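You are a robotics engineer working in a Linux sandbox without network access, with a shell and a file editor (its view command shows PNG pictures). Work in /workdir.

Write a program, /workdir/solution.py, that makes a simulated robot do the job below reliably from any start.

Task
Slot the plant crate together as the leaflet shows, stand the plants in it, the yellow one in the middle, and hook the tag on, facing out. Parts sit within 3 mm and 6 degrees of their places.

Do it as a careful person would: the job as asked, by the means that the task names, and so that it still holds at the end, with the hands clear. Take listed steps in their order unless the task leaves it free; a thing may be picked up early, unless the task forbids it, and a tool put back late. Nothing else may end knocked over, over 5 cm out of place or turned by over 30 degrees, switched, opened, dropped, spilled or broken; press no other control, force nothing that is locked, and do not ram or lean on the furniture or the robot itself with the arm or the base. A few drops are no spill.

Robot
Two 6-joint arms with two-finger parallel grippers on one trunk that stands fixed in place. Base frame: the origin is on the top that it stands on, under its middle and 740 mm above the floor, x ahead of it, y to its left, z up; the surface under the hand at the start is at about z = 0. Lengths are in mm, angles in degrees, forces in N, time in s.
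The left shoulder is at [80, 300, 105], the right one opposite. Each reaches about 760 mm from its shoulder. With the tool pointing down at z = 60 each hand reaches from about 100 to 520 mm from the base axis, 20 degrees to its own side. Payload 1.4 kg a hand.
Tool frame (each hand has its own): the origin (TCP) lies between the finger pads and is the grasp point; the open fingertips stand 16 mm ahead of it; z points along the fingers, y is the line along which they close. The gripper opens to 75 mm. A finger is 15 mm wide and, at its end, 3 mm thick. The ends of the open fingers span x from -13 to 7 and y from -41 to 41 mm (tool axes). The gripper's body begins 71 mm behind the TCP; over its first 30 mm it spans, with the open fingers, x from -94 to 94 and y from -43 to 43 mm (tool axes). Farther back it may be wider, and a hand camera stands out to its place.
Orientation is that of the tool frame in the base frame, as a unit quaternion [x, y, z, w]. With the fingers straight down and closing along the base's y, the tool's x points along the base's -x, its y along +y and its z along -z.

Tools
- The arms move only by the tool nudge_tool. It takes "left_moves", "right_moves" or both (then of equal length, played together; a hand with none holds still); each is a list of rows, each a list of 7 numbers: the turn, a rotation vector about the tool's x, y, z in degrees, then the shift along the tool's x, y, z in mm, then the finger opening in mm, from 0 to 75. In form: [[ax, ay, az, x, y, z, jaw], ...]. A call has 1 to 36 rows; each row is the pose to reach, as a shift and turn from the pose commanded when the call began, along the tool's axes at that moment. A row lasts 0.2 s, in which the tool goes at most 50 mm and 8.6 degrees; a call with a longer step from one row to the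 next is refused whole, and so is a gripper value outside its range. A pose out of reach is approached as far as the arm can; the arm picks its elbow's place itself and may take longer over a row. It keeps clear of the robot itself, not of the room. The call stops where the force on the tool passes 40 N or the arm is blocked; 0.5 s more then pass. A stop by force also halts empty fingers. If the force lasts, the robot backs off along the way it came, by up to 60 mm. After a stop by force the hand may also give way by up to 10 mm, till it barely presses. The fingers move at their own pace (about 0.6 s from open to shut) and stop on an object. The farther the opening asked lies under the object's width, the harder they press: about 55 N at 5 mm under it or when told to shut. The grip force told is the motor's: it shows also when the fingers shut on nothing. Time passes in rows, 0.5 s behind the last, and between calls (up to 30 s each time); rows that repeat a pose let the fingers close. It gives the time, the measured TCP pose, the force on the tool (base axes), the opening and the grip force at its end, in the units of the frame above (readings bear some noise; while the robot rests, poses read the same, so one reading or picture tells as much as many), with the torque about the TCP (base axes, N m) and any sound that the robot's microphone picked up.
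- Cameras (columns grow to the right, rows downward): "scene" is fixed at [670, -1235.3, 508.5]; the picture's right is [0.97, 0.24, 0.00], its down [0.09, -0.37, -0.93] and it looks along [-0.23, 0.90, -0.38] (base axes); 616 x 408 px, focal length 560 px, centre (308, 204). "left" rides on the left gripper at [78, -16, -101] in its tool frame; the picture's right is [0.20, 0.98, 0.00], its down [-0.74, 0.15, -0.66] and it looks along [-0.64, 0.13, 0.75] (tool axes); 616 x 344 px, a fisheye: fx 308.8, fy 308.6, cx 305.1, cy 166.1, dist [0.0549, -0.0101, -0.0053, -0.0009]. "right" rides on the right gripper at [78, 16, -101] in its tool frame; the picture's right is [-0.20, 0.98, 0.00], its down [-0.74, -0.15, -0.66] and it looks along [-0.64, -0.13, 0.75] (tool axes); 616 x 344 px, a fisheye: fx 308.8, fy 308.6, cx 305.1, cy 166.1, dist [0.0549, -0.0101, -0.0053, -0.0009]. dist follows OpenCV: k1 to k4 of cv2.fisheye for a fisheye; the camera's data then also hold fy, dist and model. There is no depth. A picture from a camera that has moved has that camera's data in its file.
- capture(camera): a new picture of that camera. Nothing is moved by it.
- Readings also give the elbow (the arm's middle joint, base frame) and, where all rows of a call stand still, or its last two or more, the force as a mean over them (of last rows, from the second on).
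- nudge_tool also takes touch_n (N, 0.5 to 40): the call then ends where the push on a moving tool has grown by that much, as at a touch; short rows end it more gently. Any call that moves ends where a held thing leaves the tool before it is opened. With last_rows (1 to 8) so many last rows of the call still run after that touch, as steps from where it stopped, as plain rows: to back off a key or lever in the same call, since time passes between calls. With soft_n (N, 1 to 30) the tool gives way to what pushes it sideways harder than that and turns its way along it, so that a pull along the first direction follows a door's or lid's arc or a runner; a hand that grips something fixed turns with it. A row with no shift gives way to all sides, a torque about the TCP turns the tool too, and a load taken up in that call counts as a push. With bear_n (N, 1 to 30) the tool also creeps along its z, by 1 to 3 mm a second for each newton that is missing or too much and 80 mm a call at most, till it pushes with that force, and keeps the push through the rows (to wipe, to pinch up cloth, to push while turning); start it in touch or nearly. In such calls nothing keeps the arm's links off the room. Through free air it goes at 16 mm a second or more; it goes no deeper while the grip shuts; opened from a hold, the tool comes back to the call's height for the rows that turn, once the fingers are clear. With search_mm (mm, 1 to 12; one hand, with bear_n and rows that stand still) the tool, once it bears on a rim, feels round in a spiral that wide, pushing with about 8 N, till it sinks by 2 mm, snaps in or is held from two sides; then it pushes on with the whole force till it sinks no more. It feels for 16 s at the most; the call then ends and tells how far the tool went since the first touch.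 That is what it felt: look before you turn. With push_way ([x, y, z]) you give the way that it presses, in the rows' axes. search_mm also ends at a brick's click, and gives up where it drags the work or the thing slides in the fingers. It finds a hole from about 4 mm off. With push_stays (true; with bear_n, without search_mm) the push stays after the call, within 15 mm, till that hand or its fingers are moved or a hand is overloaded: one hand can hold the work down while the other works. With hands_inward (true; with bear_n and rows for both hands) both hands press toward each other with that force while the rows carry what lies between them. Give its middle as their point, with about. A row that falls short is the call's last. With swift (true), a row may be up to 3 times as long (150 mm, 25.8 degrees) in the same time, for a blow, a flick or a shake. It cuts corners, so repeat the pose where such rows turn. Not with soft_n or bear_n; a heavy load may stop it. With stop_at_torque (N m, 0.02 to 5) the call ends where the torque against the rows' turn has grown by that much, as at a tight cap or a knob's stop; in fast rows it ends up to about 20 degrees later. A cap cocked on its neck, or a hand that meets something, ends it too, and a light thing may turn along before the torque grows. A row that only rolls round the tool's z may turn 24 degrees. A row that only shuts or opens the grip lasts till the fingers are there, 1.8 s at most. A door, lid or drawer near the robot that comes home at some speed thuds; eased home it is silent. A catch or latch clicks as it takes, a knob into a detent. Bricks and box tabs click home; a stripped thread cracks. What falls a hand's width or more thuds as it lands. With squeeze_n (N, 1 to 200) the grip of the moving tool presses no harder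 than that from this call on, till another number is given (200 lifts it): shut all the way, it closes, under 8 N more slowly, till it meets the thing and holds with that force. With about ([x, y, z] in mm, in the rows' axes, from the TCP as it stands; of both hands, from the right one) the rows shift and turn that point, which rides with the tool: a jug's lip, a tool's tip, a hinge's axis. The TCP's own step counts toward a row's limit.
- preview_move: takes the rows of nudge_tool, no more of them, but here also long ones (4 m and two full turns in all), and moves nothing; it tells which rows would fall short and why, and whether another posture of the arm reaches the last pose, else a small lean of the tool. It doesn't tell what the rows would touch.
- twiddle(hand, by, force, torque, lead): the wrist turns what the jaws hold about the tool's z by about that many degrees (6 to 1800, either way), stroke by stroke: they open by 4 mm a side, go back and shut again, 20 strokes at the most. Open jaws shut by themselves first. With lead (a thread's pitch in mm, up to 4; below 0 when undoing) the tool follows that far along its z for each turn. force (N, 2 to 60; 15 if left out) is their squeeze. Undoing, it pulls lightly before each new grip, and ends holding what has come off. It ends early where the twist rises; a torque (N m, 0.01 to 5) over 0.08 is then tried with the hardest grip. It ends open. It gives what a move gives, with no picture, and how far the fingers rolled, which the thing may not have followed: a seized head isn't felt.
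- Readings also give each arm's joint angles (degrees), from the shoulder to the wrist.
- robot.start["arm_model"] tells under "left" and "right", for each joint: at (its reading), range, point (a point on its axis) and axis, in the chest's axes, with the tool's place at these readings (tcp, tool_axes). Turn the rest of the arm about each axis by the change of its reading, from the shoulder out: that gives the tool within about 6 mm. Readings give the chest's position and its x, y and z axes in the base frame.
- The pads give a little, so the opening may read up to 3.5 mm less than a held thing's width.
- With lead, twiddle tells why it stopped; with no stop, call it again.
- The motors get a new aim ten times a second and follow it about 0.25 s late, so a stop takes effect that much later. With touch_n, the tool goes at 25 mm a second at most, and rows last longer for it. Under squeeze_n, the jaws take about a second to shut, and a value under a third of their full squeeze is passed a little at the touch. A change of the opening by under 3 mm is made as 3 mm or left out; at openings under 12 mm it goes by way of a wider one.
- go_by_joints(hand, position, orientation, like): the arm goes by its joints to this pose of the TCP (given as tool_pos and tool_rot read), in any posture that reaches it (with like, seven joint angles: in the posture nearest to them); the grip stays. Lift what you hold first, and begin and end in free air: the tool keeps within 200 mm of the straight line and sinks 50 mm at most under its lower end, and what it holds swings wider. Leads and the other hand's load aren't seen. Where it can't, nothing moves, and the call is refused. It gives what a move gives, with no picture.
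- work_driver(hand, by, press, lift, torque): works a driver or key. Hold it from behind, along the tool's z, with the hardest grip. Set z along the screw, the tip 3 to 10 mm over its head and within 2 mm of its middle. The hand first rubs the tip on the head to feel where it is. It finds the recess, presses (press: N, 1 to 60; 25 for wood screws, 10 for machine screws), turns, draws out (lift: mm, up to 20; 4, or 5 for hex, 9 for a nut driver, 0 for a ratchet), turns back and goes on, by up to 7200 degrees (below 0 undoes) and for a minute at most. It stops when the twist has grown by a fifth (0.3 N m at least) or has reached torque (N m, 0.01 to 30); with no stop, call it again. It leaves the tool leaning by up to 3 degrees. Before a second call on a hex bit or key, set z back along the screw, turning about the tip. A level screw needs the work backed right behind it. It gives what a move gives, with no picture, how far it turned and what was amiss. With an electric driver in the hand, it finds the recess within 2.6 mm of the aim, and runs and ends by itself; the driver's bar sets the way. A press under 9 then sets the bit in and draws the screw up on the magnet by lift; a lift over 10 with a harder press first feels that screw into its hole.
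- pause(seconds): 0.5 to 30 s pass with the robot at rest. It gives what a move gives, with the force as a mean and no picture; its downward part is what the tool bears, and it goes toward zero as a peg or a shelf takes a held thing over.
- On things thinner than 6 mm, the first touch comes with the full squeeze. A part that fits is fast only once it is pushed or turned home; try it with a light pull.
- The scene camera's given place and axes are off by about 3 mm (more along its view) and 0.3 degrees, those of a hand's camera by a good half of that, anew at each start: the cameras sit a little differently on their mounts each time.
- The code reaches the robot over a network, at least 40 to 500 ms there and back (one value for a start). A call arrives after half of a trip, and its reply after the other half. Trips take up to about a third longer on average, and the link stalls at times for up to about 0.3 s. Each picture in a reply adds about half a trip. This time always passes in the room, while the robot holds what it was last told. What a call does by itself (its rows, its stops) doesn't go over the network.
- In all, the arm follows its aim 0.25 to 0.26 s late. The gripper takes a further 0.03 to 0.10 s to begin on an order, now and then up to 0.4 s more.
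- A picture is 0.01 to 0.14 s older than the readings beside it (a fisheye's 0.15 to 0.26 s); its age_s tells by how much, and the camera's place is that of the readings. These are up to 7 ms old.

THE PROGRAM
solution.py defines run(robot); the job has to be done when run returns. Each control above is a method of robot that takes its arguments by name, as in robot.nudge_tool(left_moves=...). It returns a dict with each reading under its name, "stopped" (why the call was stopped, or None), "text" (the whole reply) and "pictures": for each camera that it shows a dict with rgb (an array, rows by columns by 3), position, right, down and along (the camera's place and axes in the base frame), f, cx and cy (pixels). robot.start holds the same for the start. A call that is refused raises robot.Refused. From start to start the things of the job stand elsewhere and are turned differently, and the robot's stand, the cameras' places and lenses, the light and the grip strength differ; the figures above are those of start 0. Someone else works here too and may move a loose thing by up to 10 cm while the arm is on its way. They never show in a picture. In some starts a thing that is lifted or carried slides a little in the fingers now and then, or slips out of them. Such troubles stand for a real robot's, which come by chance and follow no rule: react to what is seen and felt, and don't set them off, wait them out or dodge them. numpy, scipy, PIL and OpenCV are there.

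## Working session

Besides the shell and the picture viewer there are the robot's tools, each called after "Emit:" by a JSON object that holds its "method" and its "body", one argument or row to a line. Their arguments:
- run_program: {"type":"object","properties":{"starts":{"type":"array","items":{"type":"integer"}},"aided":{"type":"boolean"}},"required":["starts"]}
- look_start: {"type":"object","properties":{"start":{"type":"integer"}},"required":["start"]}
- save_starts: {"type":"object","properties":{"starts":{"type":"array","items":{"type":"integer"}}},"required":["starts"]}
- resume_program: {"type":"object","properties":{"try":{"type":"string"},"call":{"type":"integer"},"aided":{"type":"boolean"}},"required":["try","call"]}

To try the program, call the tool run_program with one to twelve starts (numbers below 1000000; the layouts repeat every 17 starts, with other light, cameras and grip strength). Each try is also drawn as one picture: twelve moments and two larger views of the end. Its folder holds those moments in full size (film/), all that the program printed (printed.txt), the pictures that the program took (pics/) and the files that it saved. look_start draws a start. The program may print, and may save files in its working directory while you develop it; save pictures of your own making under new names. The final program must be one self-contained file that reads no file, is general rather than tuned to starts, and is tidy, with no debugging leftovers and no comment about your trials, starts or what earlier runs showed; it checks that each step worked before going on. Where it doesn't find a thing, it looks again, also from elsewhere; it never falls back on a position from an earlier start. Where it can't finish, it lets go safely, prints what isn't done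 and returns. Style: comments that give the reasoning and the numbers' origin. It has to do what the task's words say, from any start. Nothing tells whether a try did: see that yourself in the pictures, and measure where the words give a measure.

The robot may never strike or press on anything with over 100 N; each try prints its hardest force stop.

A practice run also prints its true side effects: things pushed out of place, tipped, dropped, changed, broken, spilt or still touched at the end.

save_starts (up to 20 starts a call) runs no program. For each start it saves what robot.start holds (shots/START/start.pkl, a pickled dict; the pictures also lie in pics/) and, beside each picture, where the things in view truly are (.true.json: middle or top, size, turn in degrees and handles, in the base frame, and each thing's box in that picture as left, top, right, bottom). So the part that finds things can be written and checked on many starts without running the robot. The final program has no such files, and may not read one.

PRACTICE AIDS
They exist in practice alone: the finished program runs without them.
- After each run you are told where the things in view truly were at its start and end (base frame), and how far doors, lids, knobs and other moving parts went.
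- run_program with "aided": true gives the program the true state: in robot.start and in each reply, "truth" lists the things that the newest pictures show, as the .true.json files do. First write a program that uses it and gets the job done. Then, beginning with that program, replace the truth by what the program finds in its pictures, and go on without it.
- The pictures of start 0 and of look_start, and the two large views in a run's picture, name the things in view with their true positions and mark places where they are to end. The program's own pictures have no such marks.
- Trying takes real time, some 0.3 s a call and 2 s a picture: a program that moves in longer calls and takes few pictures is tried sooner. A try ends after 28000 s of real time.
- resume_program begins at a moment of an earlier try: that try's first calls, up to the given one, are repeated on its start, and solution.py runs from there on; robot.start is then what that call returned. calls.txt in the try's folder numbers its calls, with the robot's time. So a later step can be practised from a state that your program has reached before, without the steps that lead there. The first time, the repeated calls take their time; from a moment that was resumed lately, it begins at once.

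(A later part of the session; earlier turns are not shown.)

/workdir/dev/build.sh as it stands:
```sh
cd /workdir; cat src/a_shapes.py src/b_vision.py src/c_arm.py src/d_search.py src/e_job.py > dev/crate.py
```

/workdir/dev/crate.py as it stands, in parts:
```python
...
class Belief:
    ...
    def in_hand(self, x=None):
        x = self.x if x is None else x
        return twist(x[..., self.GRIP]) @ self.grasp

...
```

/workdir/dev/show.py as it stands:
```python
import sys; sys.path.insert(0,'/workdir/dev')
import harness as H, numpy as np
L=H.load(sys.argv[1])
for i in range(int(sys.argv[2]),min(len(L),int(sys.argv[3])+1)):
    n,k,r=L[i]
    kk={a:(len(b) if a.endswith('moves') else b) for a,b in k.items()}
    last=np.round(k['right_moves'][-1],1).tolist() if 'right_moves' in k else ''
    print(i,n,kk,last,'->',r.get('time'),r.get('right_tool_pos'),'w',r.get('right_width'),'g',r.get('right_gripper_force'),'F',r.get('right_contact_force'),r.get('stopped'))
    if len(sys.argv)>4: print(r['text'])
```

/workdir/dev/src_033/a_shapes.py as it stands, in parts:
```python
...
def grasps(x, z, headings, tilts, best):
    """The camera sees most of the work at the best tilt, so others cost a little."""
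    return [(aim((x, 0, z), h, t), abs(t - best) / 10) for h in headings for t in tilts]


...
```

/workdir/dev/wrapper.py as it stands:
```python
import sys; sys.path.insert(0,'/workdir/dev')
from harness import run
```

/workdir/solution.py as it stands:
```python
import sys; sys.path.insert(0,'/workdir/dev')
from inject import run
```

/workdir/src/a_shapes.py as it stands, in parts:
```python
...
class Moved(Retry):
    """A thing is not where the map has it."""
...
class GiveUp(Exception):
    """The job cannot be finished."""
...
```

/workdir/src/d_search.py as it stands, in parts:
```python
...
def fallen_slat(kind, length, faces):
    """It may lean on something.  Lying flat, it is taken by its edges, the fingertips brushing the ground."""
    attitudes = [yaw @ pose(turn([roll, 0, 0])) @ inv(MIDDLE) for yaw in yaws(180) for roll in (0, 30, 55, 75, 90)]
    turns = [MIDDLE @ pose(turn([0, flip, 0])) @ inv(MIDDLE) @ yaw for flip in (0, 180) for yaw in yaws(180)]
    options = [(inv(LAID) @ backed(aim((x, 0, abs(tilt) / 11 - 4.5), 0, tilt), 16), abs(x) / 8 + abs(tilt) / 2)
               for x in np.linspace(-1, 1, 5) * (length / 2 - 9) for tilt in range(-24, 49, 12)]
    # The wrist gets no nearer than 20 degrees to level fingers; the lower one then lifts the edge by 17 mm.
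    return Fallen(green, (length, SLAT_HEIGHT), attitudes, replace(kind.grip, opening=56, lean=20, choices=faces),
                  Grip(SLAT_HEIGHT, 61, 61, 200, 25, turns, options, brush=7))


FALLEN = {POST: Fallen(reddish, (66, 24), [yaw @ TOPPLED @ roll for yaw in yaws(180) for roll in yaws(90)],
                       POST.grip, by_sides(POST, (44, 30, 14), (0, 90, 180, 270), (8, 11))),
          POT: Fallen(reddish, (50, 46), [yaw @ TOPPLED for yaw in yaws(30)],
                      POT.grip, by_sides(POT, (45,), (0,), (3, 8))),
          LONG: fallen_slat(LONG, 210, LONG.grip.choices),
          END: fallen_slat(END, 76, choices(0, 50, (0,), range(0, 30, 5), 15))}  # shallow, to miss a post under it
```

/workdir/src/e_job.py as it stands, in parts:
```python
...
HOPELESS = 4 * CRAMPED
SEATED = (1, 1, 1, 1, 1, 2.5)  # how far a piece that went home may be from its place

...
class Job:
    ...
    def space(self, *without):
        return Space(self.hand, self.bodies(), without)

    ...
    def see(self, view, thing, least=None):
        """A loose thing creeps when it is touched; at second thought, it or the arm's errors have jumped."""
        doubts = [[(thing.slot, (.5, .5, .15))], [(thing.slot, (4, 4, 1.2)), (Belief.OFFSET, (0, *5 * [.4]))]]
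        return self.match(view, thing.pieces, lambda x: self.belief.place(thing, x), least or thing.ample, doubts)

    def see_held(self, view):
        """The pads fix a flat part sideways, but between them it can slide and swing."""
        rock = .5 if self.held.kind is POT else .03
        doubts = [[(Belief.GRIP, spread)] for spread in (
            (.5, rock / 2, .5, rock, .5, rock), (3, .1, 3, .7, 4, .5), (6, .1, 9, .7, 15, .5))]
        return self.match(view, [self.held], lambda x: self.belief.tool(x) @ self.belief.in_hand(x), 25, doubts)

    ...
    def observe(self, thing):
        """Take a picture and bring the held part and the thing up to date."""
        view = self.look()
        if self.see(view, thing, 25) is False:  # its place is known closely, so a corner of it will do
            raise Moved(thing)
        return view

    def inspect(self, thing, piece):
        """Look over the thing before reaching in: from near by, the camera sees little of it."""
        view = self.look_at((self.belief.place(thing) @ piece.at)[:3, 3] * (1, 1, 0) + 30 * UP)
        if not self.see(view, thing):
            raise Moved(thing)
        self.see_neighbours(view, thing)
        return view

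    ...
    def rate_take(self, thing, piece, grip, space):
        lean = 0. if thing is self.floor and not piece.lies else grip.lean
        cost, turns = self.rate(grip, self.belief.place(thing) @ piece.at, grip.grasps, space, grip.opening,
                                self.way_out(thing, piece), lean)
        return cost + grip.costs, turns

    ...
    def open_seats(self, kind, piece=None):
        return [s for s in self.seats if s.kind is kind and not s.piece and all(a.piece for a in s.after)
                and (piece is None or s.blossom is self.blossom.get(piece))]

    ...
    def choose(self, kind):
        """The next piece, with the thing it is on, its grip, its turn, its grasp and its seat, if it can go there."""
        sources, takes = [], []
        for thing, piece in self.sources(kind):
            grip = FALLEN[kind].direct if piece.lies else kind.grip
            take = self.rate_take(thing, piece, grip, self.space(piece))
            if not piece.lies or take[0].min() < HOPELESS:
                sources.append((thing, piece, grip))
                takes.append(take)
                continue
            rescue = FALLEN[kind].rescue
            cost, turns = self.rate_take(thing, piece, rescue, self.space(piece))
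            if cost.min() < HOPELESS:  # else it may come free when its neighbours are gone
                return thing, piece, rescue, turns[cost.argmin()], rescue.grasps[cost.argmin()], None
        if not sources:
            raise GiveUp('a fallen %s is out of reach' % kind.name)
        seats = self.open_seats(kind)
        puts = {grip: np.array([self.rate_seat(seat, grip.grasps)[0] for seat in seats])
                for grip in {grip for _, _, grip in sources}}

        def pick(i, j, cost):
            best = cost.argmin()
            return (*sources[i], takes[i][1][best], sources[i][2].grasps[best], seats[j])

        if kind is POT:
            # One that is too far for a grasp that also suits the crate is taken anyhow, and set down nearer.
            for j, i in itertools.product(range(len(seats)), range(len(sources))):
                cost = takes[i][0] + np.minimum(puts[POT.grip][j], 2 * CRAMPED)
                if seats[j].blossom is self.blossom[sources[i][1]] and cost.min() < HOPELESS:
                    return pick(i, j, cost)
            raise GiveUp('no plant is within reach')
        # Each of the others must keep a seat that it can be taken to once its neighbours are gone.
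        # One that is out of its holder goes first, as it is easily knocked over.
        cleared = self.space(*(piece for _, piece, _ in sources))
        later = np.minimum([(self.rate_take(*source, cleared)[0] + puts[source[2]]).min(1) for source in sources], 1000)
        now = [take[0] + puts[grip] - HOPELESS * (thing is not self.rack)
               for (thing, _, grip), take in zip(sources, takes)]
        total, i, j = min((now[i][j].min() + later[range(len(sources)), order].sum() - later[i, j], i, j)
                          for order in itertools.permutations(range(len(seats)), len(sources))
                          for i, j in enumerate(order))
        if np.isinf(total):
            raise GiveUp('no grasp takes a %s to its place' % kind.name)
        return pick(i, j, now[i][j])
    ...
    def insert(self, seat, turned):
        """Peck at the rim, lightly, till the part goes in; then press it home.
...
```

View /workdir/runs/038_start46/film.png

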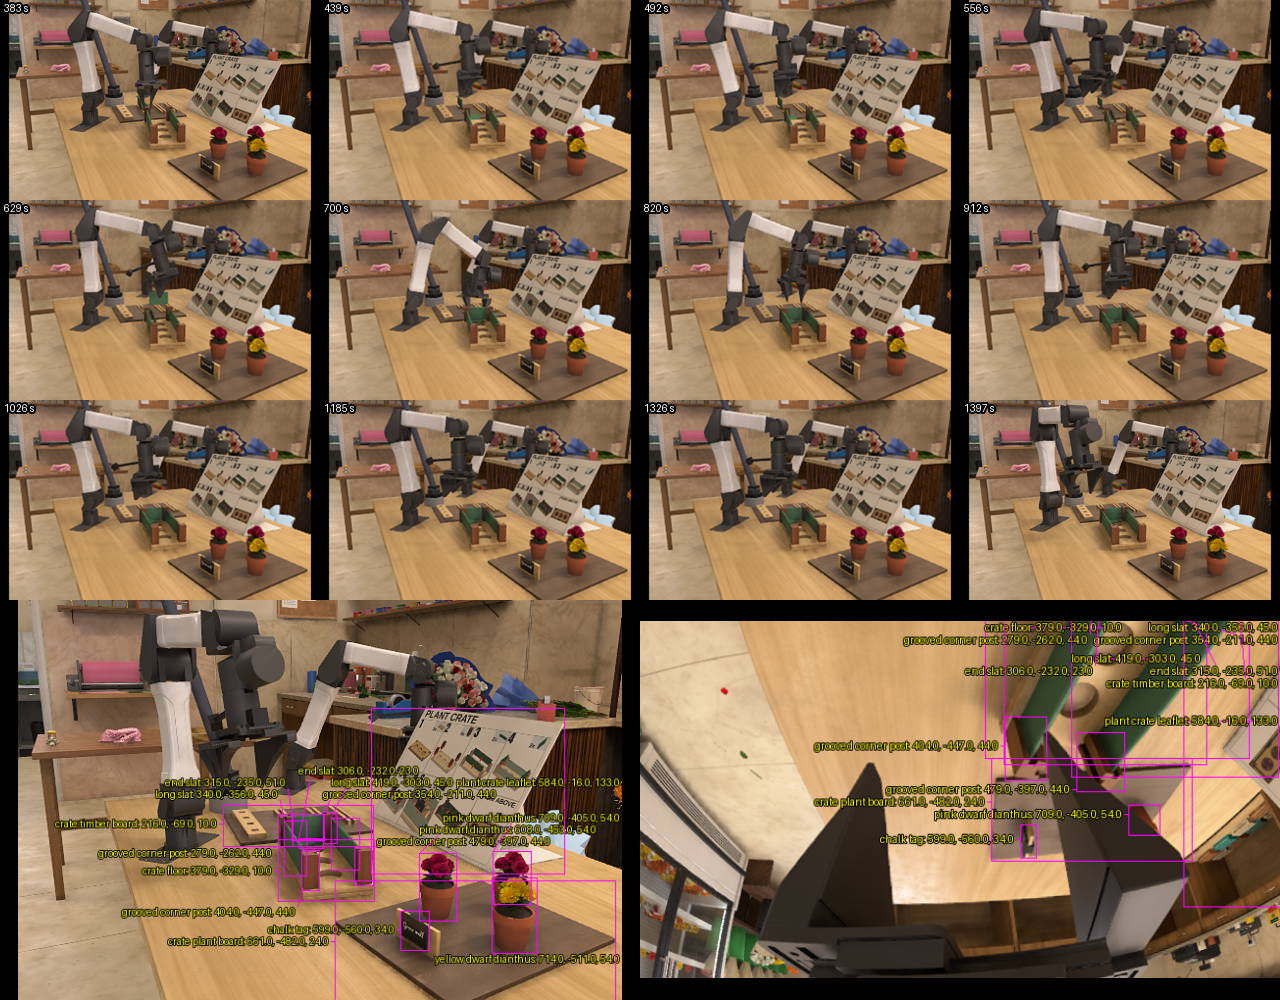

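```bash
cd /workdir && python dev/ov.py 038_start46 a.png 1 2 24 29 39 50 55 73 104 117; python dev/show.py 038_start46 27 34 | cut -c1-200;  python dev/show.py 038_start46 48 55 | cut -c1-200
```

```text
27 nudge_tool {'right_moves': 5} [-4.8, -1.3, -0.3, 8.8, -1.7, 62.2, 61.0] -> 447.1 [311.1, -189.4, 49.0] w 61.2 g 0.1 F [0.1, 0.8, 1.9] None
28 nudge_tool {'right_moves': 16} [-0.0, 0.0, 0.0, 1.0, -0.8, 25.0, 61.0] -> 451.0 [307.8, -188.9, 24.1] w 61.2 g 0.1 F [0.3, -0.1, 0.5] None
29 capture {'camera': 'right'}  -> None None w None g None F None None
30 nudge_tool {'right_moves': 3} [-0.0, -0.2, -0.2, -0.6, 0.2, 0.3, 61.0] -> 454.5 [307.6, -188.4, 23.4] w 61.2 g 0.0 F [0.3, -0.9, 0.7] None
31 nudge_tool {'right_moves': 3, 'squeeze_n': 200} [0.0, 0.0, -0.0, 0.0, 0.0, 0.0, 0.0] -> 456.3 [311.8, -186.1, 24.1] w 0.0 g 38.7 F [1.0, -0.2, 1.7] None
32 nudge_tool {'right_moves': 3} [0.0, 0.0, -0.0, 0.0, 0.0, 0.0, 0.0] -> 457.6 [311.8, -186.1, 24.1] w 0.0 g 39.1 F [-0.4, 0.1, 1.4] None
33 nudge_tool {'right_moves': 3} [0.0, 0.0, -0.0, 0.0, 0.0, 0.0, 61.0] -> 459.3 [308.8, -187.6, 23.2] w 60.8 g 0.0 F [-0.7, -0.8, 0.6] None
34 nudge_tool {'right_moves': 5} [0.0, -0.0, -0.0, -1.3, 1.2, -24.9, 61.0] -> 461.1 [307.6, -189.9, 43.2] w 60.8 g 0.0 F [-3.0, -0.9, -1.8] None
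48 nudge_tool {'right_moves': 4} [5.3, -0.1, -0.3, 1.6, 0.7, 59.4, 61.0] -> 498.9 [267.7, -156.9, 53.6] w 60.8 g 0.1 F [-0.6, 0.0, 0.5] None
49 nudge_tool {'right_moves': 16} [-0.0, 0.0, -0.0, -0.8, 0.8, 24.9, 61.0] -> 502.9 [267.2, -158.7, 28.6] w 60.8 g 0.0 F [-1.0, -0.3, 0.8] None
50 capture {'camera': 'right'}  -> None None w None g None F None None
51 nudge_tool {'right_moves': 3} [-0.2, -0.1, -0.8, -0.5, -0.8, -0.6, 61.0] -> 505.9 [267.4, -159.2, 28.1] w 60.8 g 0.0 F [1.0, 2.0, 1.6] None
52 nudge_tool {'right_moves': 3, 'squeeze_n': 200} [-0.0, -0.0, 0.0, 0.0, -0.0, 0.0, 0.0] -> 507.5 [267.2, -159.5, 28.2] w 48.6 g 53.9 F [1.9, 1.1, 0.8] None
53 nudge_tool {'right_moves': 3} [-0.0, -0.0, 0.0, 0.0, -0.0, 0.0, 0.0] -> 508.8 [267.2, -159.5, 28.2] w 48.6 g 53.8 F [1.9, 1.1, 1.5] None
54 nudge_tool {'right_moves': 5} [-0.0, -0.0, 0.0, -0.9, -3.0, -24.8, 0.0] -> 510.6 [265.0, -160.5, 49.8] w 48.6 g 53.9 F [-0.3, -0.3, -1.5] None
55 capture {'camera': 'right'}  -> None None w None g None F None None
```

View /workdir/v/a.png

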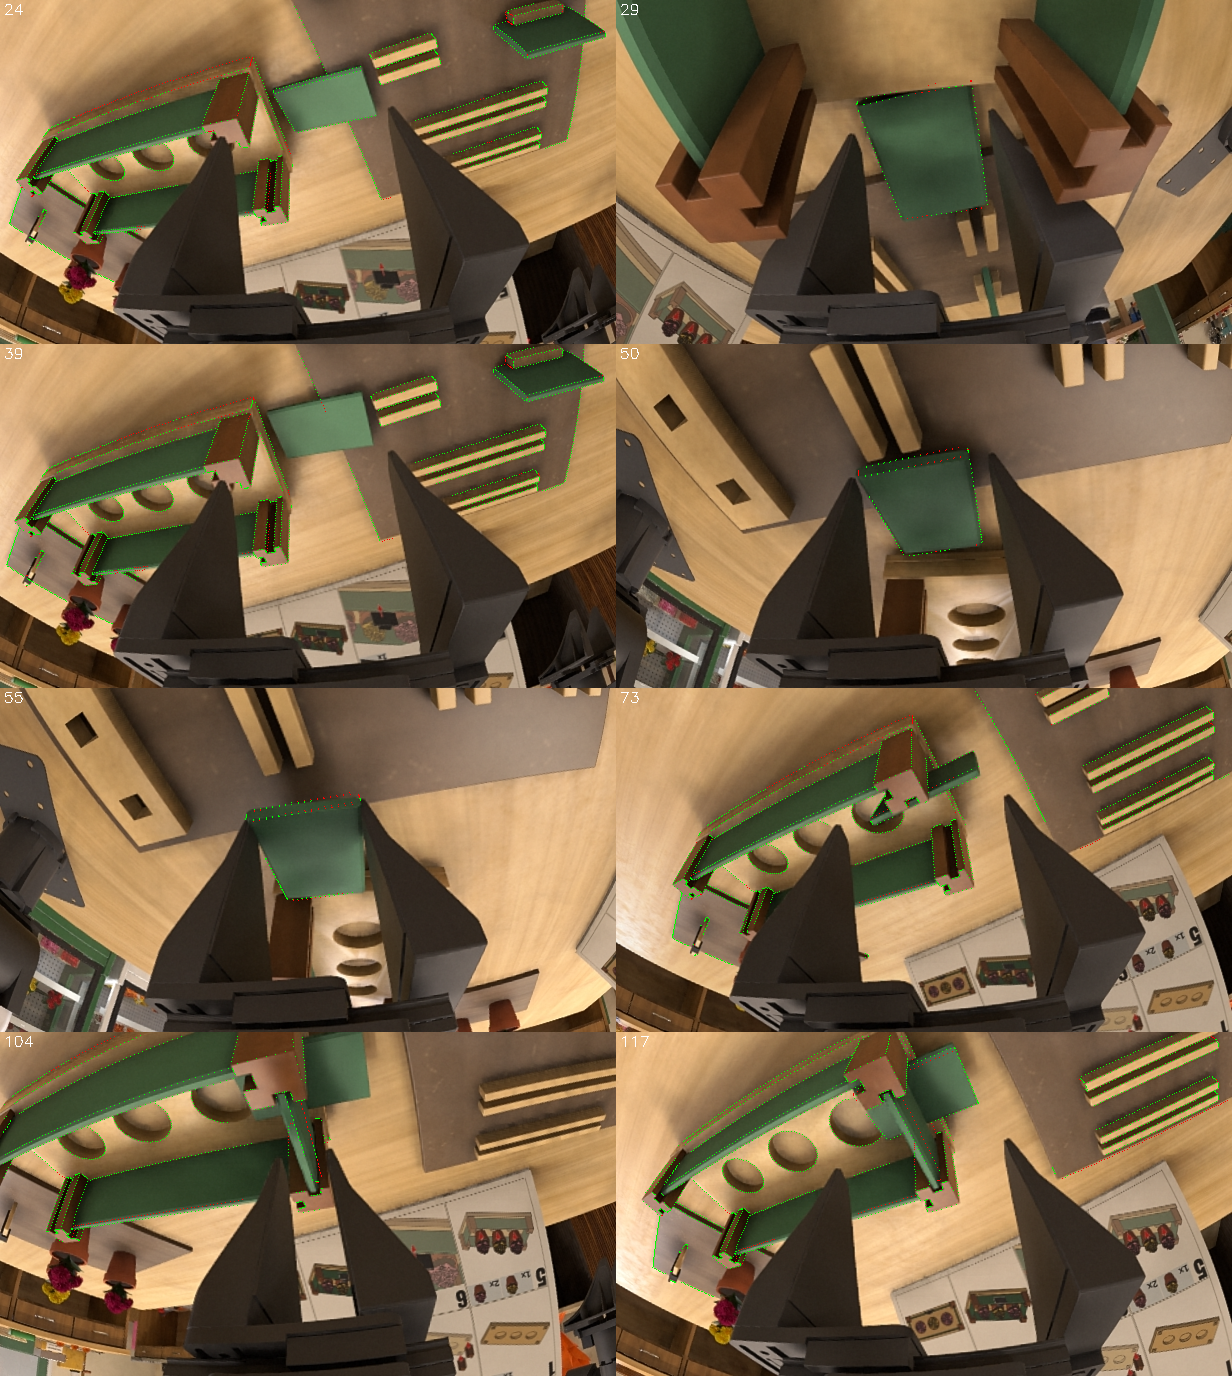

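```bash
cd /workdir && python - <<'E'
import sys; sys.path.insert(0,'dev'); from ed import *
sub('d_search',"abs(tilt) / 11 - 4.5)","abs(tilt) / 11 - 7)")
sub('d_search',"brush=7","brush=9.5")
sub('e_job',"""        if not self.see(view, thing):
            raise Moved(thing)
        self.see_neighbours""","""        if not self.see(view, thing, GLIMPSE if thing in self.spares else None):
            raise Moved(thing)
        self.see_neighbours""")
sub('e_job',"""        if self.see(view, thing, 25) is False:  # its place is known closely, so a corner of it will do
""","""        if self.see(view, thing, GLIMPSE) is False:
""")
sub('e_job',"self.belief.in_hand(x), 25, doubts)","self.belief.in_hand(x), GLIMPSE, doubts)")
sub('e_job',"SEATED = ","GLIMPSE = 25  # edge samples that will do where a place is already known closely\nSEATED = ")
cut('e_job',"        sources, takes = [], []\n","        seats = self.open_seats(kind)\n        puts",'''        sources, takes, cleared = [], [], self.space(*(piece for _, piece in self.sources(kind)))
        for thing, piece in self.sources(kind):
            grip = FALLEN[kind].direct if piece.lies else kind.grip
            take = self.rate_take(thing, piece, grip, self.space(piece))
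            if take[0].min() < HOPELESS or not (piece.lies or thing in self.spares):
                sources.append((thing, piece, grip))
                takes.append(take)
                continue
            rescue = FALLEN[kind].rescue
            cost, turns = self.rate_take(thing, piece, rescue, self.space(piece))
            if cost.min() < HOPELESS:
                return thing, piece, rescue, turns[cost.argmin()], rescue.grasps[cost.argmin()], None
            # Go on with the others only if that frees it; else they might be fitted on top of it.
            if min(self.rate_take(thing, piece, way, cleared)[0].min() for way in (grip, rescue)) > HOPELESS:
                sources = []
                break
        if not sources:
            raise GiveUp('the fingers cannot get at a fallen %s' % kind.name)
''')
sub('e_job',"        cleared = self.space(*(piece for _, piece, _ in sources))\n","")
E
sh dev/build.sh; cp dev/wrapper.py solution.py
```

```text
(no output)
```

Emit:
{"method": "run_program", "body": {
  "starts": [48,49,50,51,52,53,54,55,56]
}}

```text
start 48: the program ran to its end; ended at 789 s after 409 calls; force stops 0; side effects: none; picture: runs/039_start48/film.png
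truly, at the start (base frame, mm): crate floor middle [438.0, -296.0, 10.0], turned -62.0 degrees; grooved corner post middle [95.0, -104.0, 44.0], turned -45.0 degrees; grooved corner post middle [131.0, -141.0, 44.0], turned 45.0 degrees; grooved corner post middle [167.0, -178.0, 44.0], turned 45.0 degrees; grooved corner post middle [204.0, -215.0, 44.0], turned -45.0 degrees; long slat middle [313.0, 2.0, 33.0], turned -45.0 degrees; long slat middle [270.0, -40.0, 33.0], turned -45.0 degrees; end slat middle [173.0, -55.0, 33.0], turned -45.0 degrees; end slat middle [254.0, -138.0, 33.0], turned -45.0 degrees; pink dwarf dianthus middle [604.0, -481.0, 54.0], turned 42.0 degrees; yellow dwarf dianthus middle [700.0, -557.0, 54.0], turned 112.0 degrees; pink dwarf dianthus middle [712.0, -451.0, 54.0], turned -178.0 degrees; chalk tag middle [578.0, -586.0, 34.0], turned -48.0 degrees; crate timber board middle [228.0, -82.0, 10.0], turned -45.0 degrees; plant crate leaflet middle [651.0, -47.0, 133.0], turned -43.0 degrees; crate plant board middle [652.0, -519.0, 24.0], turned -48.0 degrees
truly, at the end (base frame, mm): crate floor middle [438.0, -296.0, 10.0], turned -62.0 degrees; grooved corner post middle [530.0, -373.0, 44.0], turned 117.0 degrees; grooved corner post middle [345.0, -219.0, 44.0], turned -62.0 degrees; grooved corner post middle [425.0, -176.0, 44.0], turned -151.0 degrees; grooved corner post middle [450.0, -416.0, 44.0], turned 28.0 degrees; long slat middle [395.0, -319.0, 45.0], turned 118.0 degrees; long slat middle [479.0, -273.0, 45.0], turned 118.0 degrees; end slat middle [383.0, -195.0, 45.0], turned -152.0 degrees; end slat middle [491.0, -396.0, 45.0], turned 28.0 degrees; pink dwarf dianthus middle [406.0, -239.0, 54.0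], turned 146.0 degrees; yellow dwarf dianthus middle [438.0, -296.0, 54.0], turned 174.0 degrees; pink dwarf dianthus middle [467.0, -353.0, 54.0], turned -178.0 degrees; chalk tag middle [396.0, -320.0, 56.0], turned -62.0 degrees; crate timber board middle [226.0, -84.0, 10.0], turned -46.0 degrees; crate plant board middle [652.0, -519.0, 24.0], turned -48.0 degrees; plant crate leaflet middle [651.0, -47.0, 133.0], turned -43.0 degrees
The crate is built, planted and tagged.

start 49: the program ran to its end; ended at 794 s after 441 calls; force stops 0; side effects: none; picture: runs/039_start49/film.png
truly, at the start (base frame, mm): crate floor middle [418.0, -333.0, 10.0], turned -47.0 degrees; grooved corner post middle [98.0, -63.0, 44.0], turned -54.0 degrees; grooved corner post middle [128.0, -105.0, 44.0], turned 36.0 degrees; grooved corner post middle [159.0, -147.0, 44.0], turned 36.0 degrees; grooved corner post middle [189.0, -189.0, 44.0], turned -54.0 degrees; long slat middle [330.0, 9.0, 33.0], turned -54.0 degrees; long slat middle [281.0, -26.0, 33.0], turned -54.0 degrees; end slat middle [182.0, -26.0, 33.0], turned -54.0 degrees; end slat middle [250.0, -120.0, 33.0], turned -54.0 degrees; pink dwarf dianthus middle [635.0, -435.0, 54.0], turned 37.0 degrees; yellow dwarf dianthus middle [723.0, -519.0, 54.0], turned 107.0 degrees; pink dwarf dianthus middle [745.0, -415.0, 54.0], turned 177.0 degrees; chalk tag middle [599.0, -537.0, 34.0], turned -53.0 degrees; crate timber board middle [233.0, -61.0, 10.0], turned -54.0 degrees; plant crate leaflet middle [663.0, -58.0, 133.0], turned -43.0 degrees
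truly, at the end (base frame, mm): crate floor middle [418.0, -333.0, 10.0], turned -47.0 degrees; grooved corner post middle [528.0, -384.0, 44.0], turned 134.0 degrees; grooved corner post middle [462.0, -446.0, 44.0], turned 42.0 degrees; grooved corner post middle [308.0, -283.0, 44.0], turned -47.0 degrees; grooved corner post middle [374.0, -221.0, 44.0], turned -136.0 degrees; long slat middle [383.0, -365.0, 45.0], turned 133.0 degrees; long slat middle [453.0, -300.0, 45.0], turned 133.0 degrees; end slat middle [339.0, -250.0, 45.0], turned -137.0 degrees; end slat middle [497.0, -417.0, 45.0], turned -137.0 degrees; pink dwarf dianthus middle [371.0, -286.0, 54.0], turned 122.0 degrees; yellow dwarf dianthus middle [723.0, -519.0, 54.0], turned 107.0 degrees; pink dwarf dianthus middle [284.0, -494.0, 26.0], turned 121.0 degrees; chalk tag middle [599.0, -537.0, 34.0], turned -53.0 degrees; crate timber board middle [232.0, -62.0, 10.0], turned -54.0 degrees; crate plant board middle [679.0, -477.0, 24.0], turned -53.0 degrees; plant crate leaflet middle [663.0, -58.0, 133.0], turned -43.0 degrees
Trying again: a part has slipped
Trying again: the pink plant is not where it was
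Trying again: the pink plant is not where it was
Trying again: the pink plant is not where it was
Trying again: the pink plant is not where it was
Trying again: the pink plant is not where it was
Trying again: the pink plant is not where it was
Trying again: the pink plant is not where it was
Trying again: the pink plant is not where it was
Trying again: the pink plant is not where it was
Trying again: the pink plant is not where it was
Trying again: the pink plant is not where it was
Trying again: the pink plant is not where it was
Stopped: too many attempts at one part.  Not done: plant, plant, tag.

start 50: the program ran to its end; ended at 799 s after 419 calls; force stops 0; side effects: none; picture: runs/039_start50/film.png
truly, at the start (base frame, mm): crate floor middle [407.0, -301.0, 10.0], turned -45.0 degrees; grooved corner post middle [110.0, -113.0, 44.0], turned -41.0 degrees; grooved corner post middle [149.0, -148.0, 44.0], turned 49.0 degrees; grooved corner post middle [188.0, -182.0, 44.0], turned 49.0 degrees; grooved corner post middle [228.0, -216.0, 44.0], turned -41.0 degrees; long slat middle [320.0, 8.0, 33.0], turned -41.0 degrees; long slat middle [281.0, -37.0, 33.0], turned -41.0 degrees; end slat middle [185.0, -59.0, 33.0], turned -41.0 degrees; end slat middle [272.0, -135.0, 33.0], turned -41.0 degrees; pink dwarf dianthus middle [585.0, -459.0, 54.0], turned 57.0 degrees; yellow dwarf dianthus middle [697.0, -508.0, 54.0], turned 127.0 degrees; pink dwarf dianthus middle [682.0, -403.0, 54.0], turned -163.0 degrees; chalk tag middle [586.0, -567.0, 34.0], turned -33.0 degrees; crate timber board middle [241.0, -82.0, 10.0], turned -41.0 degrees; crate plant board middle [641.0, -484.0, 24.0], turned -33.0 degrees; plant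 crate leaflet middle [626.0, -21.0, 133.0], turned -47.0 degrees
truly, at the end (base frame, mm): crate floor middle [407.0, -301.0, 10.0], turned -45.0 degrees; grooved corner post middle [518.0, -347.0, 44.0], turned 134.0 degrees; grooved corner post middle [359.0, -190.0, 44.0], turned -136.0 degrees; grooved corner post middle [455.0, -412.0, 44.0], turned 45.0 degrees; grooved corner post middle [296.0, -253.0, 44.0], turned -45.0 degrees; long slat middle [375.0, -334.0, 45.0], turned 135.0 degrees; long slat middle [440.0, -267.0, 45.0], turned -45.0 degrees; end slat middle [325.0, -219.0, 45.0], turned -135.0 degrees; end slat middle [487.0, -382.0, 45.0], turned 46.0 degrees; pink dwarf dianthus middle [359.0, -255.0, 54.0], turned 131.0 degrees; yellow dwarf dianthus middle [406.0, -300.0, 54.0], turned 171.0 degrees; pink dwarf dianthus middle [452.0, -347.0, 54.0], turned -152.0 degrees; chalk tag middle [373.0, -332.0, 56.0], turned -45.0 degrees; crate timber board middle [241.0, -82.0, 10.0], turned -41.0 degrees; plant crate leaflet middle [626.0, -21.0, 133.0], turned -47.0 degrees; crate plant board middle [642.0, -482.0, 24.0], turned -33.0 degrees
The crate is built, planted and tagged.

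start 51: the program ran to its end; ended at 932 s after 448 calls; force stops 0; side effects: none; picture: runs/039_start51/film.png
truly, at the start (base frame, mm): crate floor middle [467.0, -282.0, 10.0], turned -39.0 degrees; grooved corner post middle [91.0, -97.0, 44.0], turned -41.0 degrees; grooved corner post middle [130.0, -131.0, 44.0], turned 49.0 degrees; grooved corner post middle [169.0, -165.0, 44.0], turned 49.0 degrees; grooved corner post middle [209.0, -199.0, 44.0], turned -41.0 degrees; long slat middle [301.0, 26.0, 33.0], turned -41.0 degrees; long slat middle [261.0, -19.0, 33.0], turned -41.0 degrees; end slat middle [165.0, -42.0, 33.0], turned -41.0 degrees; end slat middle [253.0, -118.0, 33.0], turned -41.0 degrees; pink dwarf dianthus middle [603.0, -474.0, 54.0], turned 44.0 degrees; yellow dwarf dianthus middle [700.0, -548.0, 54.0], turned 114.0 degrees; pink dwarf dianthus middle [710.0, -442.0, 54.0], turned -176.0 degrees; chalk tag middle [579.0, -580.0, 34.0], turned -46.0 degrees; plant crate leaflet middle [563.0, 4.0, 133.0], turned -45.0 degrees; crate timber board middle [222.0, -65.0, 10.0], turned -41.0 degrees
truly, at the end (base frame, mm): crate floor middle [467.0, -282.0, 10.0], turned -39.0 degrees; grooved corner post middle [582.0, -317.0, 44.0], turned 141.0 degrees; grooved corner post middle [408.0, -176.0, 44.0], turned -129.0 degrees; grooved corner post middle [525.0, -388.0, 44.0], turned 50.0 degrees; grooved corner post middle [352.0, -246.0, 44.0], turned -39.0 degrees; long slat middle [437.0, -318.0, 45.0], turned 141.0 degrees; long slat middle [496.0, -244.0, 45.0], turned 141.0 degrees; end slat middle [555.0, -353.0, 45.0], turned -129.0 degrees; end slat middle [378.0, -210.0, 45.0], turned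 51.0 degrees; pink dwarf dianthus middle [415.0, -241.0, 54.0], turned 94.0 degrees; yellow dwarf dianthus middle [467.0, -282.0, 54.0], turned 179.0 degrees; pink dwarf dianthus middle [516.0, -324.0, 54.0], turned -155.0 degrees; chalk tag middle [436.0, -316.0, 56.0], turned -39.0 degrees; plant crate leaflet middle [563.0, 4.0, 133.0], turned -45.0 degrees; crate timber board middle [222.0, -65.0, 10.0], turned -41.0 degrees; crate plant board middle [651.0, -511.0, 24.0], turned -46.0 degrees
The crate is built, planted and tagged.

start 52: the program ran to its end; ended at 820 s after 451 calls; force stops 0; side effects: none; picture: runs/039_start52/film.png
truly, at the start (base frame, mm): crate floor middle [445.0, -216.0, 10.0], turned -47.0 degrees; grooved corner post middle [113.0, -43.0, 44.0], turned -44.0 degrees; grooved corner post middle [150.0, -79.0, 44.0], turned 46.0 degrees; grooved corner post middle [188.0, -116.0, 44.0], turned 46.0 degrees; grooved corner post middle [225.0, -152.0, 44.0], turned -44.0 degrees; long slat middle [330.0, 67.0, 33.0], turned -44.0 degrees; long slat middle [288.0, 24.0, 33.0], turned -44.0 degrees; end slat middle [190.0, 7.0, 33.0], turned -44.0 degrees; end slat middle [273.0, -74.0, 33.0], turned -44.0 degrees; pink dwarf dianthus middle [613.0, -401.0, 54.0], turned 63.0 degrees; yellow dwarf dianthus middle [730.0, -437.0, 54.0], turned 133.0 degrees; pink dwarf dianthus middle [703.0, -334.0, 54.0], turned -157.0 degrees; chalk tag middle [627.0, -508.0, 34.0], turned -27.0 degrees; crate plant board middle [671.0, -419.0, 24.0], turned -27.0 degrees; crate timber board middle [246.0, -19.0, 10.0], turned -44.0 degrees; plant crate leaflet middle [654.0, 17.0, 133.0], turned -45.0 degrees
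truly, at the end (base frame, mm): crate floor middle [445.0, -216.0, 10.0], turned -47.0 degrees; grooved corner post middle [554.0, -266.0, 44.0], turned 133.0 degrees; grooved corner post middle [335.0, -165.0, 44.0], turned -45.0 degrees; grooved corner post middle [400.0, -104.0, 44.0], turned -136.0 degrees; grooved corner post middle [489.0, -328.0, 44.0], turned 43.0 degrees; long slat middle [412.0, -249.0, 45.0], turned 133.0 degrees; long slat middle [478.0, -183.0, 45.0], turned 134.0 degrees; end slat middle [365.0, -133.0, 45.0], turned -136.0 degrees; end slat middle [523.0, -299.0, 45.0], turned 44.0 degrees; pink dwarf dianthus middle [400.0, -169.0, 54.0], turned 137.0 degrees; yellow dwarf dianthus middle [446.0, -216.0, 54.0], turned 177.0 degrees; pink dwarf dianthus middle [491.0, -263.0, 54.0], turned -157.0 degrees; chalk tag middle [411.0, -247.0, 56.0], turned -46.0 degrees; crate timber board middle [246.0, -19.0, 10.0], turned -44.0 degrees; plant crate leaflet middle [654.0, 17.0, 133.0], turned -45.0 degrees; crate plant board middle [671.0, -419.0, 24.0], turned -27.0 degrees
The crate is built, planted and tagged.

start 53: the program ran to its end; ended at 785 s after 380 calls; force stops 0; side effects: none; picture: runs/039_start53/film.png
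truly, at the start (base frame, mm): crate floor middle [374.0, -328.0, 10.0], turned -28.0 degrees; grooved corner post middle [93.0, -64.0, 44.0], turned -51.0 degrees; grooved corner post middle [126.0, -105.0, 44.0], turned 39.0 degrees; grooved corner post middle [159.0, -145.0, 44.0], turned 39.0 degrees; grooved corner post middle [192.0, -185.0, 44.0], turned -51.0 degrees; long slat middle [321.0, 20.0, 33.0], turned -51.0 degrees; long slat middle [274.0, -18.0, 33.0], turned -51.0 degrees; end slat middle [176.0, -23.0, 33.0], turned -51.0 degrees; end slat middle [249.0, -113.0, 33.0], turned -51.0 degrees; pink dwarf dianthus middle [607.0, -462.0, 54.0], turned 58.0 degrees; yellow dwarf dianthus middle [719.0, -509.0, 54.0], turned 128.0 degrees; pink dwarf dianthus middle [702.0, -404.0, 54.0], turned -162.0 degrees; chalk tag middle [610.0, -570.0, 34.0], turned -32.0 degrees; crate timber board middle [228.0, -55.0, 10.0], turned -51.0 degrees; crate plant board middle [663.0, -485.0, 24.0], turned -32.0 degrees; plant crate leaflet middle [666.0, -63.0, 133.0], turned -46.0 degrees
truly, at the end (base frame, mm): crate floor middle [374.0, -328.0, 10.0], turned -28.0 degrees; grooved corner post middle [494.0, -341.0, 44.0], turned 152.0 degrees; grooved corner post middle [451.0, -421.0, 44.0], turned 62.0 degrees; grooved corner post middle [253.0, -315.0, 44.0], turned -29.0 degrees; grooved corner post middle [296.0, -236.0, 44.0], turned -118.0 degrees; long slat middle [351.0, -370.0, 45.0], turned 152.0 degrees; long slat middle [396.0, -286.0, 45.0], turned 152.0 degrees; end slat middle [475.0, -382.0, 45.0], turned -118.0 degrees; end slat middle [272.0, -275.0, 45.0], turned 62.0 degrees; pink dwarf dianthus middle [315.0, -298.0, 54.0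], turned 118.0 degrees; yellow dwarf dianthus middle [373.0, -327.0, 54.0], turned -173.0 degrees; pink dwarf dianthus middle [431.0, -360.0, 54.0], turned -131.0 degrees; chalk tag middle [610.0, -570.0, 34.0], turned -32.0 degrees; crate plant board middle [663.0, -485.0, 24.0], turned -32.0 degrees; crate timber board middle [228.0, -56.0, 10.0], turned -51.0 degrees; plant crate leaflet middle [666.0, -63.0, 133.0], turned -46.0 degrees
Trying again: no way up to cruising height
Trying again: no way up to cruising height
Trying again: no way up to cruising height
Trying again: no way up to cruising height
Trying again: no way up to cruising height
Trying again: no way up to cruising height
Trying again: no way up to cruising height
Trying again: no way up to cruising height
Trying again: no way up to cruising height
Trying again: no way up to cruising height
Trying again: no way up to cruising height
Trying again: no way up to cruising height
Trying again: no way up to cruising height
Trying again: no way up to cruising height
Stopped: too many attempts at one part.  Not done: tag.

start 54: the program ran to its end; ended at 802 s after 389 calls; force stops 0; side effects: none; picture: runs/039_start54/film.png
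truly, at the start (base frame, mm): crate floor middle [451.0, -292.0, 10.0], turned -34.0 degrees; grooved corner post middle [96.0, -86.0, 44.0], turned -48.0 degrees; grooved corner post middle [130.0, -125.0, 44.0], turned 42.0 degrees; grooved corner post middle [165.0, -164.0, 44.0], turned 42.0 degrees; grooved corner post middle [200.0, -203.0, 44.0], turned -48.0 degrees; long slat middle [320.0, 8.0, 33.0], turned -48.0 degrees; long slat middle [275.0, -32.0, 33.0], turned -48.0 degrees; end slat middle [176.0, -41.0, 33.0], turned -48.0 degrees; end slat middle [253.0, -128.0, 33.0], turned -48.0 degrees; pink dwarf dianthus middle [596.0, -471.0, 54.0], turned 49.0 degrees; yellow dwarf dianthus middle [700.0, -534.0, 54.0], turned 119.0 degrees; pink dwarf dianthus middle [699.0, -428.0, 54.0], turned -171.0 degrees; chalk tag middle [583.0, -579.0, 34.0], turned -41.0 degrees; crate timber board middle [230.0, -71.0, 10.0], turned -48.0 degrees; plant crate leaflet middle [677.0, -95.0, 133.0], turned -40.0 degrees; crate plant board middle [648.0, -503.0, 24.0], turned -41.0 degrees
truly, at the end (base frame, mm): crate floor middle [451.0, -292.0, 10.0], turned -34.0 degrees; grooved corner post middle [568.0, -317.0, 44.0], turned 145.0 degrees; grooved corner post middle [518.0, -392.0, 44.0], turned 56.0 degrees; grooved corner post middle [383.0, -192.0, 44.0], turned -125.0 degrees; grooved corner post middle [332.0, -266.0, 44.0], turned -34.0 degrees; long slat middle [423.0, -331.0, 45.0], turned 146.0 degrees; long slat middle [476.0, -252.0, 45.0], turned 146.0 degrees; end slat middle [546.0, -356.0, 45.0], turned -124.0 degrees; end slat middle [355.0, -228.0, 45.0], turned 55.0 degrees; pink dwarf dianthus middle [395.0, -256.0, 54.0],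 turned 120.0 degrees; yellow dwarf dianthus middle [634.0, -449.0, 34.0], turned 42.0 degrees; pink dwarf dianthus middle [505.0, -329.0, 54.0], turned -160.0 degrees; chalk tag middle [583.0, -579.0, 34.0], turned -41.0 degrees; crate timber board middle [229.0, -72.0, 10.0], turned -48.0 degrees; crate plant board middle [648.0, -503.0, 24.0], turned -41.0 degrees
Trying again: the yellow plant is not where it was
Stopped: the yellow plant cannot be found.  Not done: plant, tag.

start 55: the program ran to its end; ended at 831 s after 437 calls; force stops 0; side effects: none; picture: runs/039_start55/film.png
truly, at the start (base frame, mm): crate floor middle [465.0, -197.0, 10.0], turned -43.0 degrees; grooved corner post middle [107.0, -46.0, 44.0], turned -44.0 degrees; grooved corner post middle [145.0, -81.0, 44.0], turned 46.0 degrees; grooved corner post middle [183.0, -117.0, 44.0], turned 46.0 degrees; grooved corner post middle [220.0, -153.0, 44.0], turned -44.0 degrees; long slat middle [323.0, 67.0, 33.0], turned -44.0 degrees; long slat middle [281.0, 23.0, 33.0], turned -44.0 degrees; end slat middle [184.0, 6.0, 33.0], turned -44.0 degrees; end slat middle [268.0, -74.0, 33.0], turned -44.0 degrees; pink dwarf dianthus middle [601.0, -393.0, 54.0], turned 56.0 degrees; yellow dwarf dianthus middle [711.0, -444.0, 54.0], turned 126.0 degrees; pink dwarf dianthus middle [698.0, -339.0, 54.0], turned -164.0 degrees; chalk tag middle [600.0, -501.0, 34.0], turned -34.0 degrees; crate plant board middle [656.0, -419.0, 24.0], turned -34.0 degrees; plant crate leaflet middle [548.0, 84.0, 133.0], turned -49.0 degrees; crate timber board middle [240.0, -20.0, 10.0], turned -44.0 degrees
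truly, at the end (base frame, mm): crate floor middle [465.0, -197.0, 10.0], turned -43.0 degrees; grooved corner post middle [577.0, -240.0, 44.0], turned 136.0 degrees; grooved corner post middle [352.0, -154.0, 44.0], turned -42.0 degrees; grooved corner post middle [516.0, -306.0, 44.0], turned 47.0 degrees; long slat middle [432.0, -231.0, 45.0], turned 137.0 degrees; long slat middle [497.0, -162.0, 45.0], turned 137.0 degrees; end slat middle [548.0, -275.0, 45.0], turned -132.0 degrees; end slat middle [380.0, -120.0, 45.0], turned 47.0 degrees; pink dwarf dianthus middle [416.0, -153.0, 54.0], turned 103.0 degrees; yellow dwarf dianthus middle [464.0, -197.0, 54.0], turned 172.0 degrees; pink dwarf dianthus middle [511.0, -242.0, 54.0], turned -162.0 degrees; chalk tag middle [433.0, -231.0, 56.0], turned -43.0 degrees; plant crate leaflet middle [548.0, 84.0, 133.0], turned -49.0 degrees; crate timber board middle [240.0, -20.0, 10.0], turned -44.0 degrees; crate plant board middle [656.0, -419.0, 24.0], turned -34.0 degrees
The crate is built, planted and tagged.

start 56: the program ran to its end; ended at 783 s after 440 calls; force stops 0; side effects: none; picture: runs/039_start56/film.png
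truly, at the start (base frame, mm): crate floor middle [409.0, -272.0, 10.0], turned -59.0 degrees; grooved corner post middle [85.0, -69.0, 44.0], turned -45.0 degrees; grooved corner post middle [122.0, -105.0, 44.0], turned 45.0 degrees; grooved corner post middle [159.0, -142.0, 44.0], turned 45.0 degrees; grooved corner post middle [195.0, -179.0, 44.0], turned -45.0 degrees; long slat middle [303.0, 39.0, 33.0], turned -45.0 degrees; long slat middle [260.0, -4.0, 33.0], turned -45.0 degrees; end slat middle [163.0, -19.0, 33.0], turned -45.0 degrees; end slat middle [245.0, -101.0, 33.0], turned -45.0 degrees; pink dwarf dianthus middle [613.0, -445.0, 54.0], turned 32.0 degrees; yellow dwarf dianthus middle [693.0, -537.0, 54.0], turned 102.0 degrees; pink dwarf dianthus middle [725.0, -435.0, 54.0], turned 172.0 degrees; chalk tag middle [568.0, -544.0, 34.0], turned -58.0 degrees; crate timber board middle [218.0, -46.0, 10.0], turned -45.0 degrees; crate plant board middle [653.0, -491.0, 24.0], turned -58.0 degrees; plant crate leaflet middle [655.0, -54.0, 133.0], turned -43.0 degrees
truly, at the end (base frame, mm): crate floor middle [409.0, -272.0, 10.0], turned -59.0 degrees; grooved corner post middle [313.0, -199.0, 44.0], turned -59.0 degrees; grooved corner post middle [429.0, -390.0, 44.0], turned 31.0 degrees; grooved corner post middle [390.0, -152.0, 44.0], turned -149.0 degrees; grooved corner post middle [506.0, -344.0, 44.0], turned 120.0 degrees; long slat middle [370.0, -296.0, 45.0], turned 121.0 degrees; long slat middle [450.0, -246.0, 45.0], turned 121.0 degrees; end slat middle [351.0, -173.0, 45.0], turned -149.0 degrees; end slat middle [468.0, -369.0, 45.0], turned 32.0 degrees; pink dwarf dianthus middle [374.0, -216.0, 54.0],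 turned 94.0 degrees; yellow dwarf dianthus middle [411.0, -271.0, 54.0], turned 177.0 degrees; pink dwarf dianthus middle [442.0, -328.0, 54.0], turned -170.0 degrees; chalk tag middle [370.0, -296.0, 56.0], turned -58.0 degrees; crate timber board middle [218.0, -46.0, 10.0], turned -45.0 degrees; crate plant board middle [653.0, -491.0, 24.0], turned -58.0 degrees; plant crate leaflet middle [655.0, -54.0, 133.0], turned -43.0 degrees
The crate is built, planted and tagged.
```

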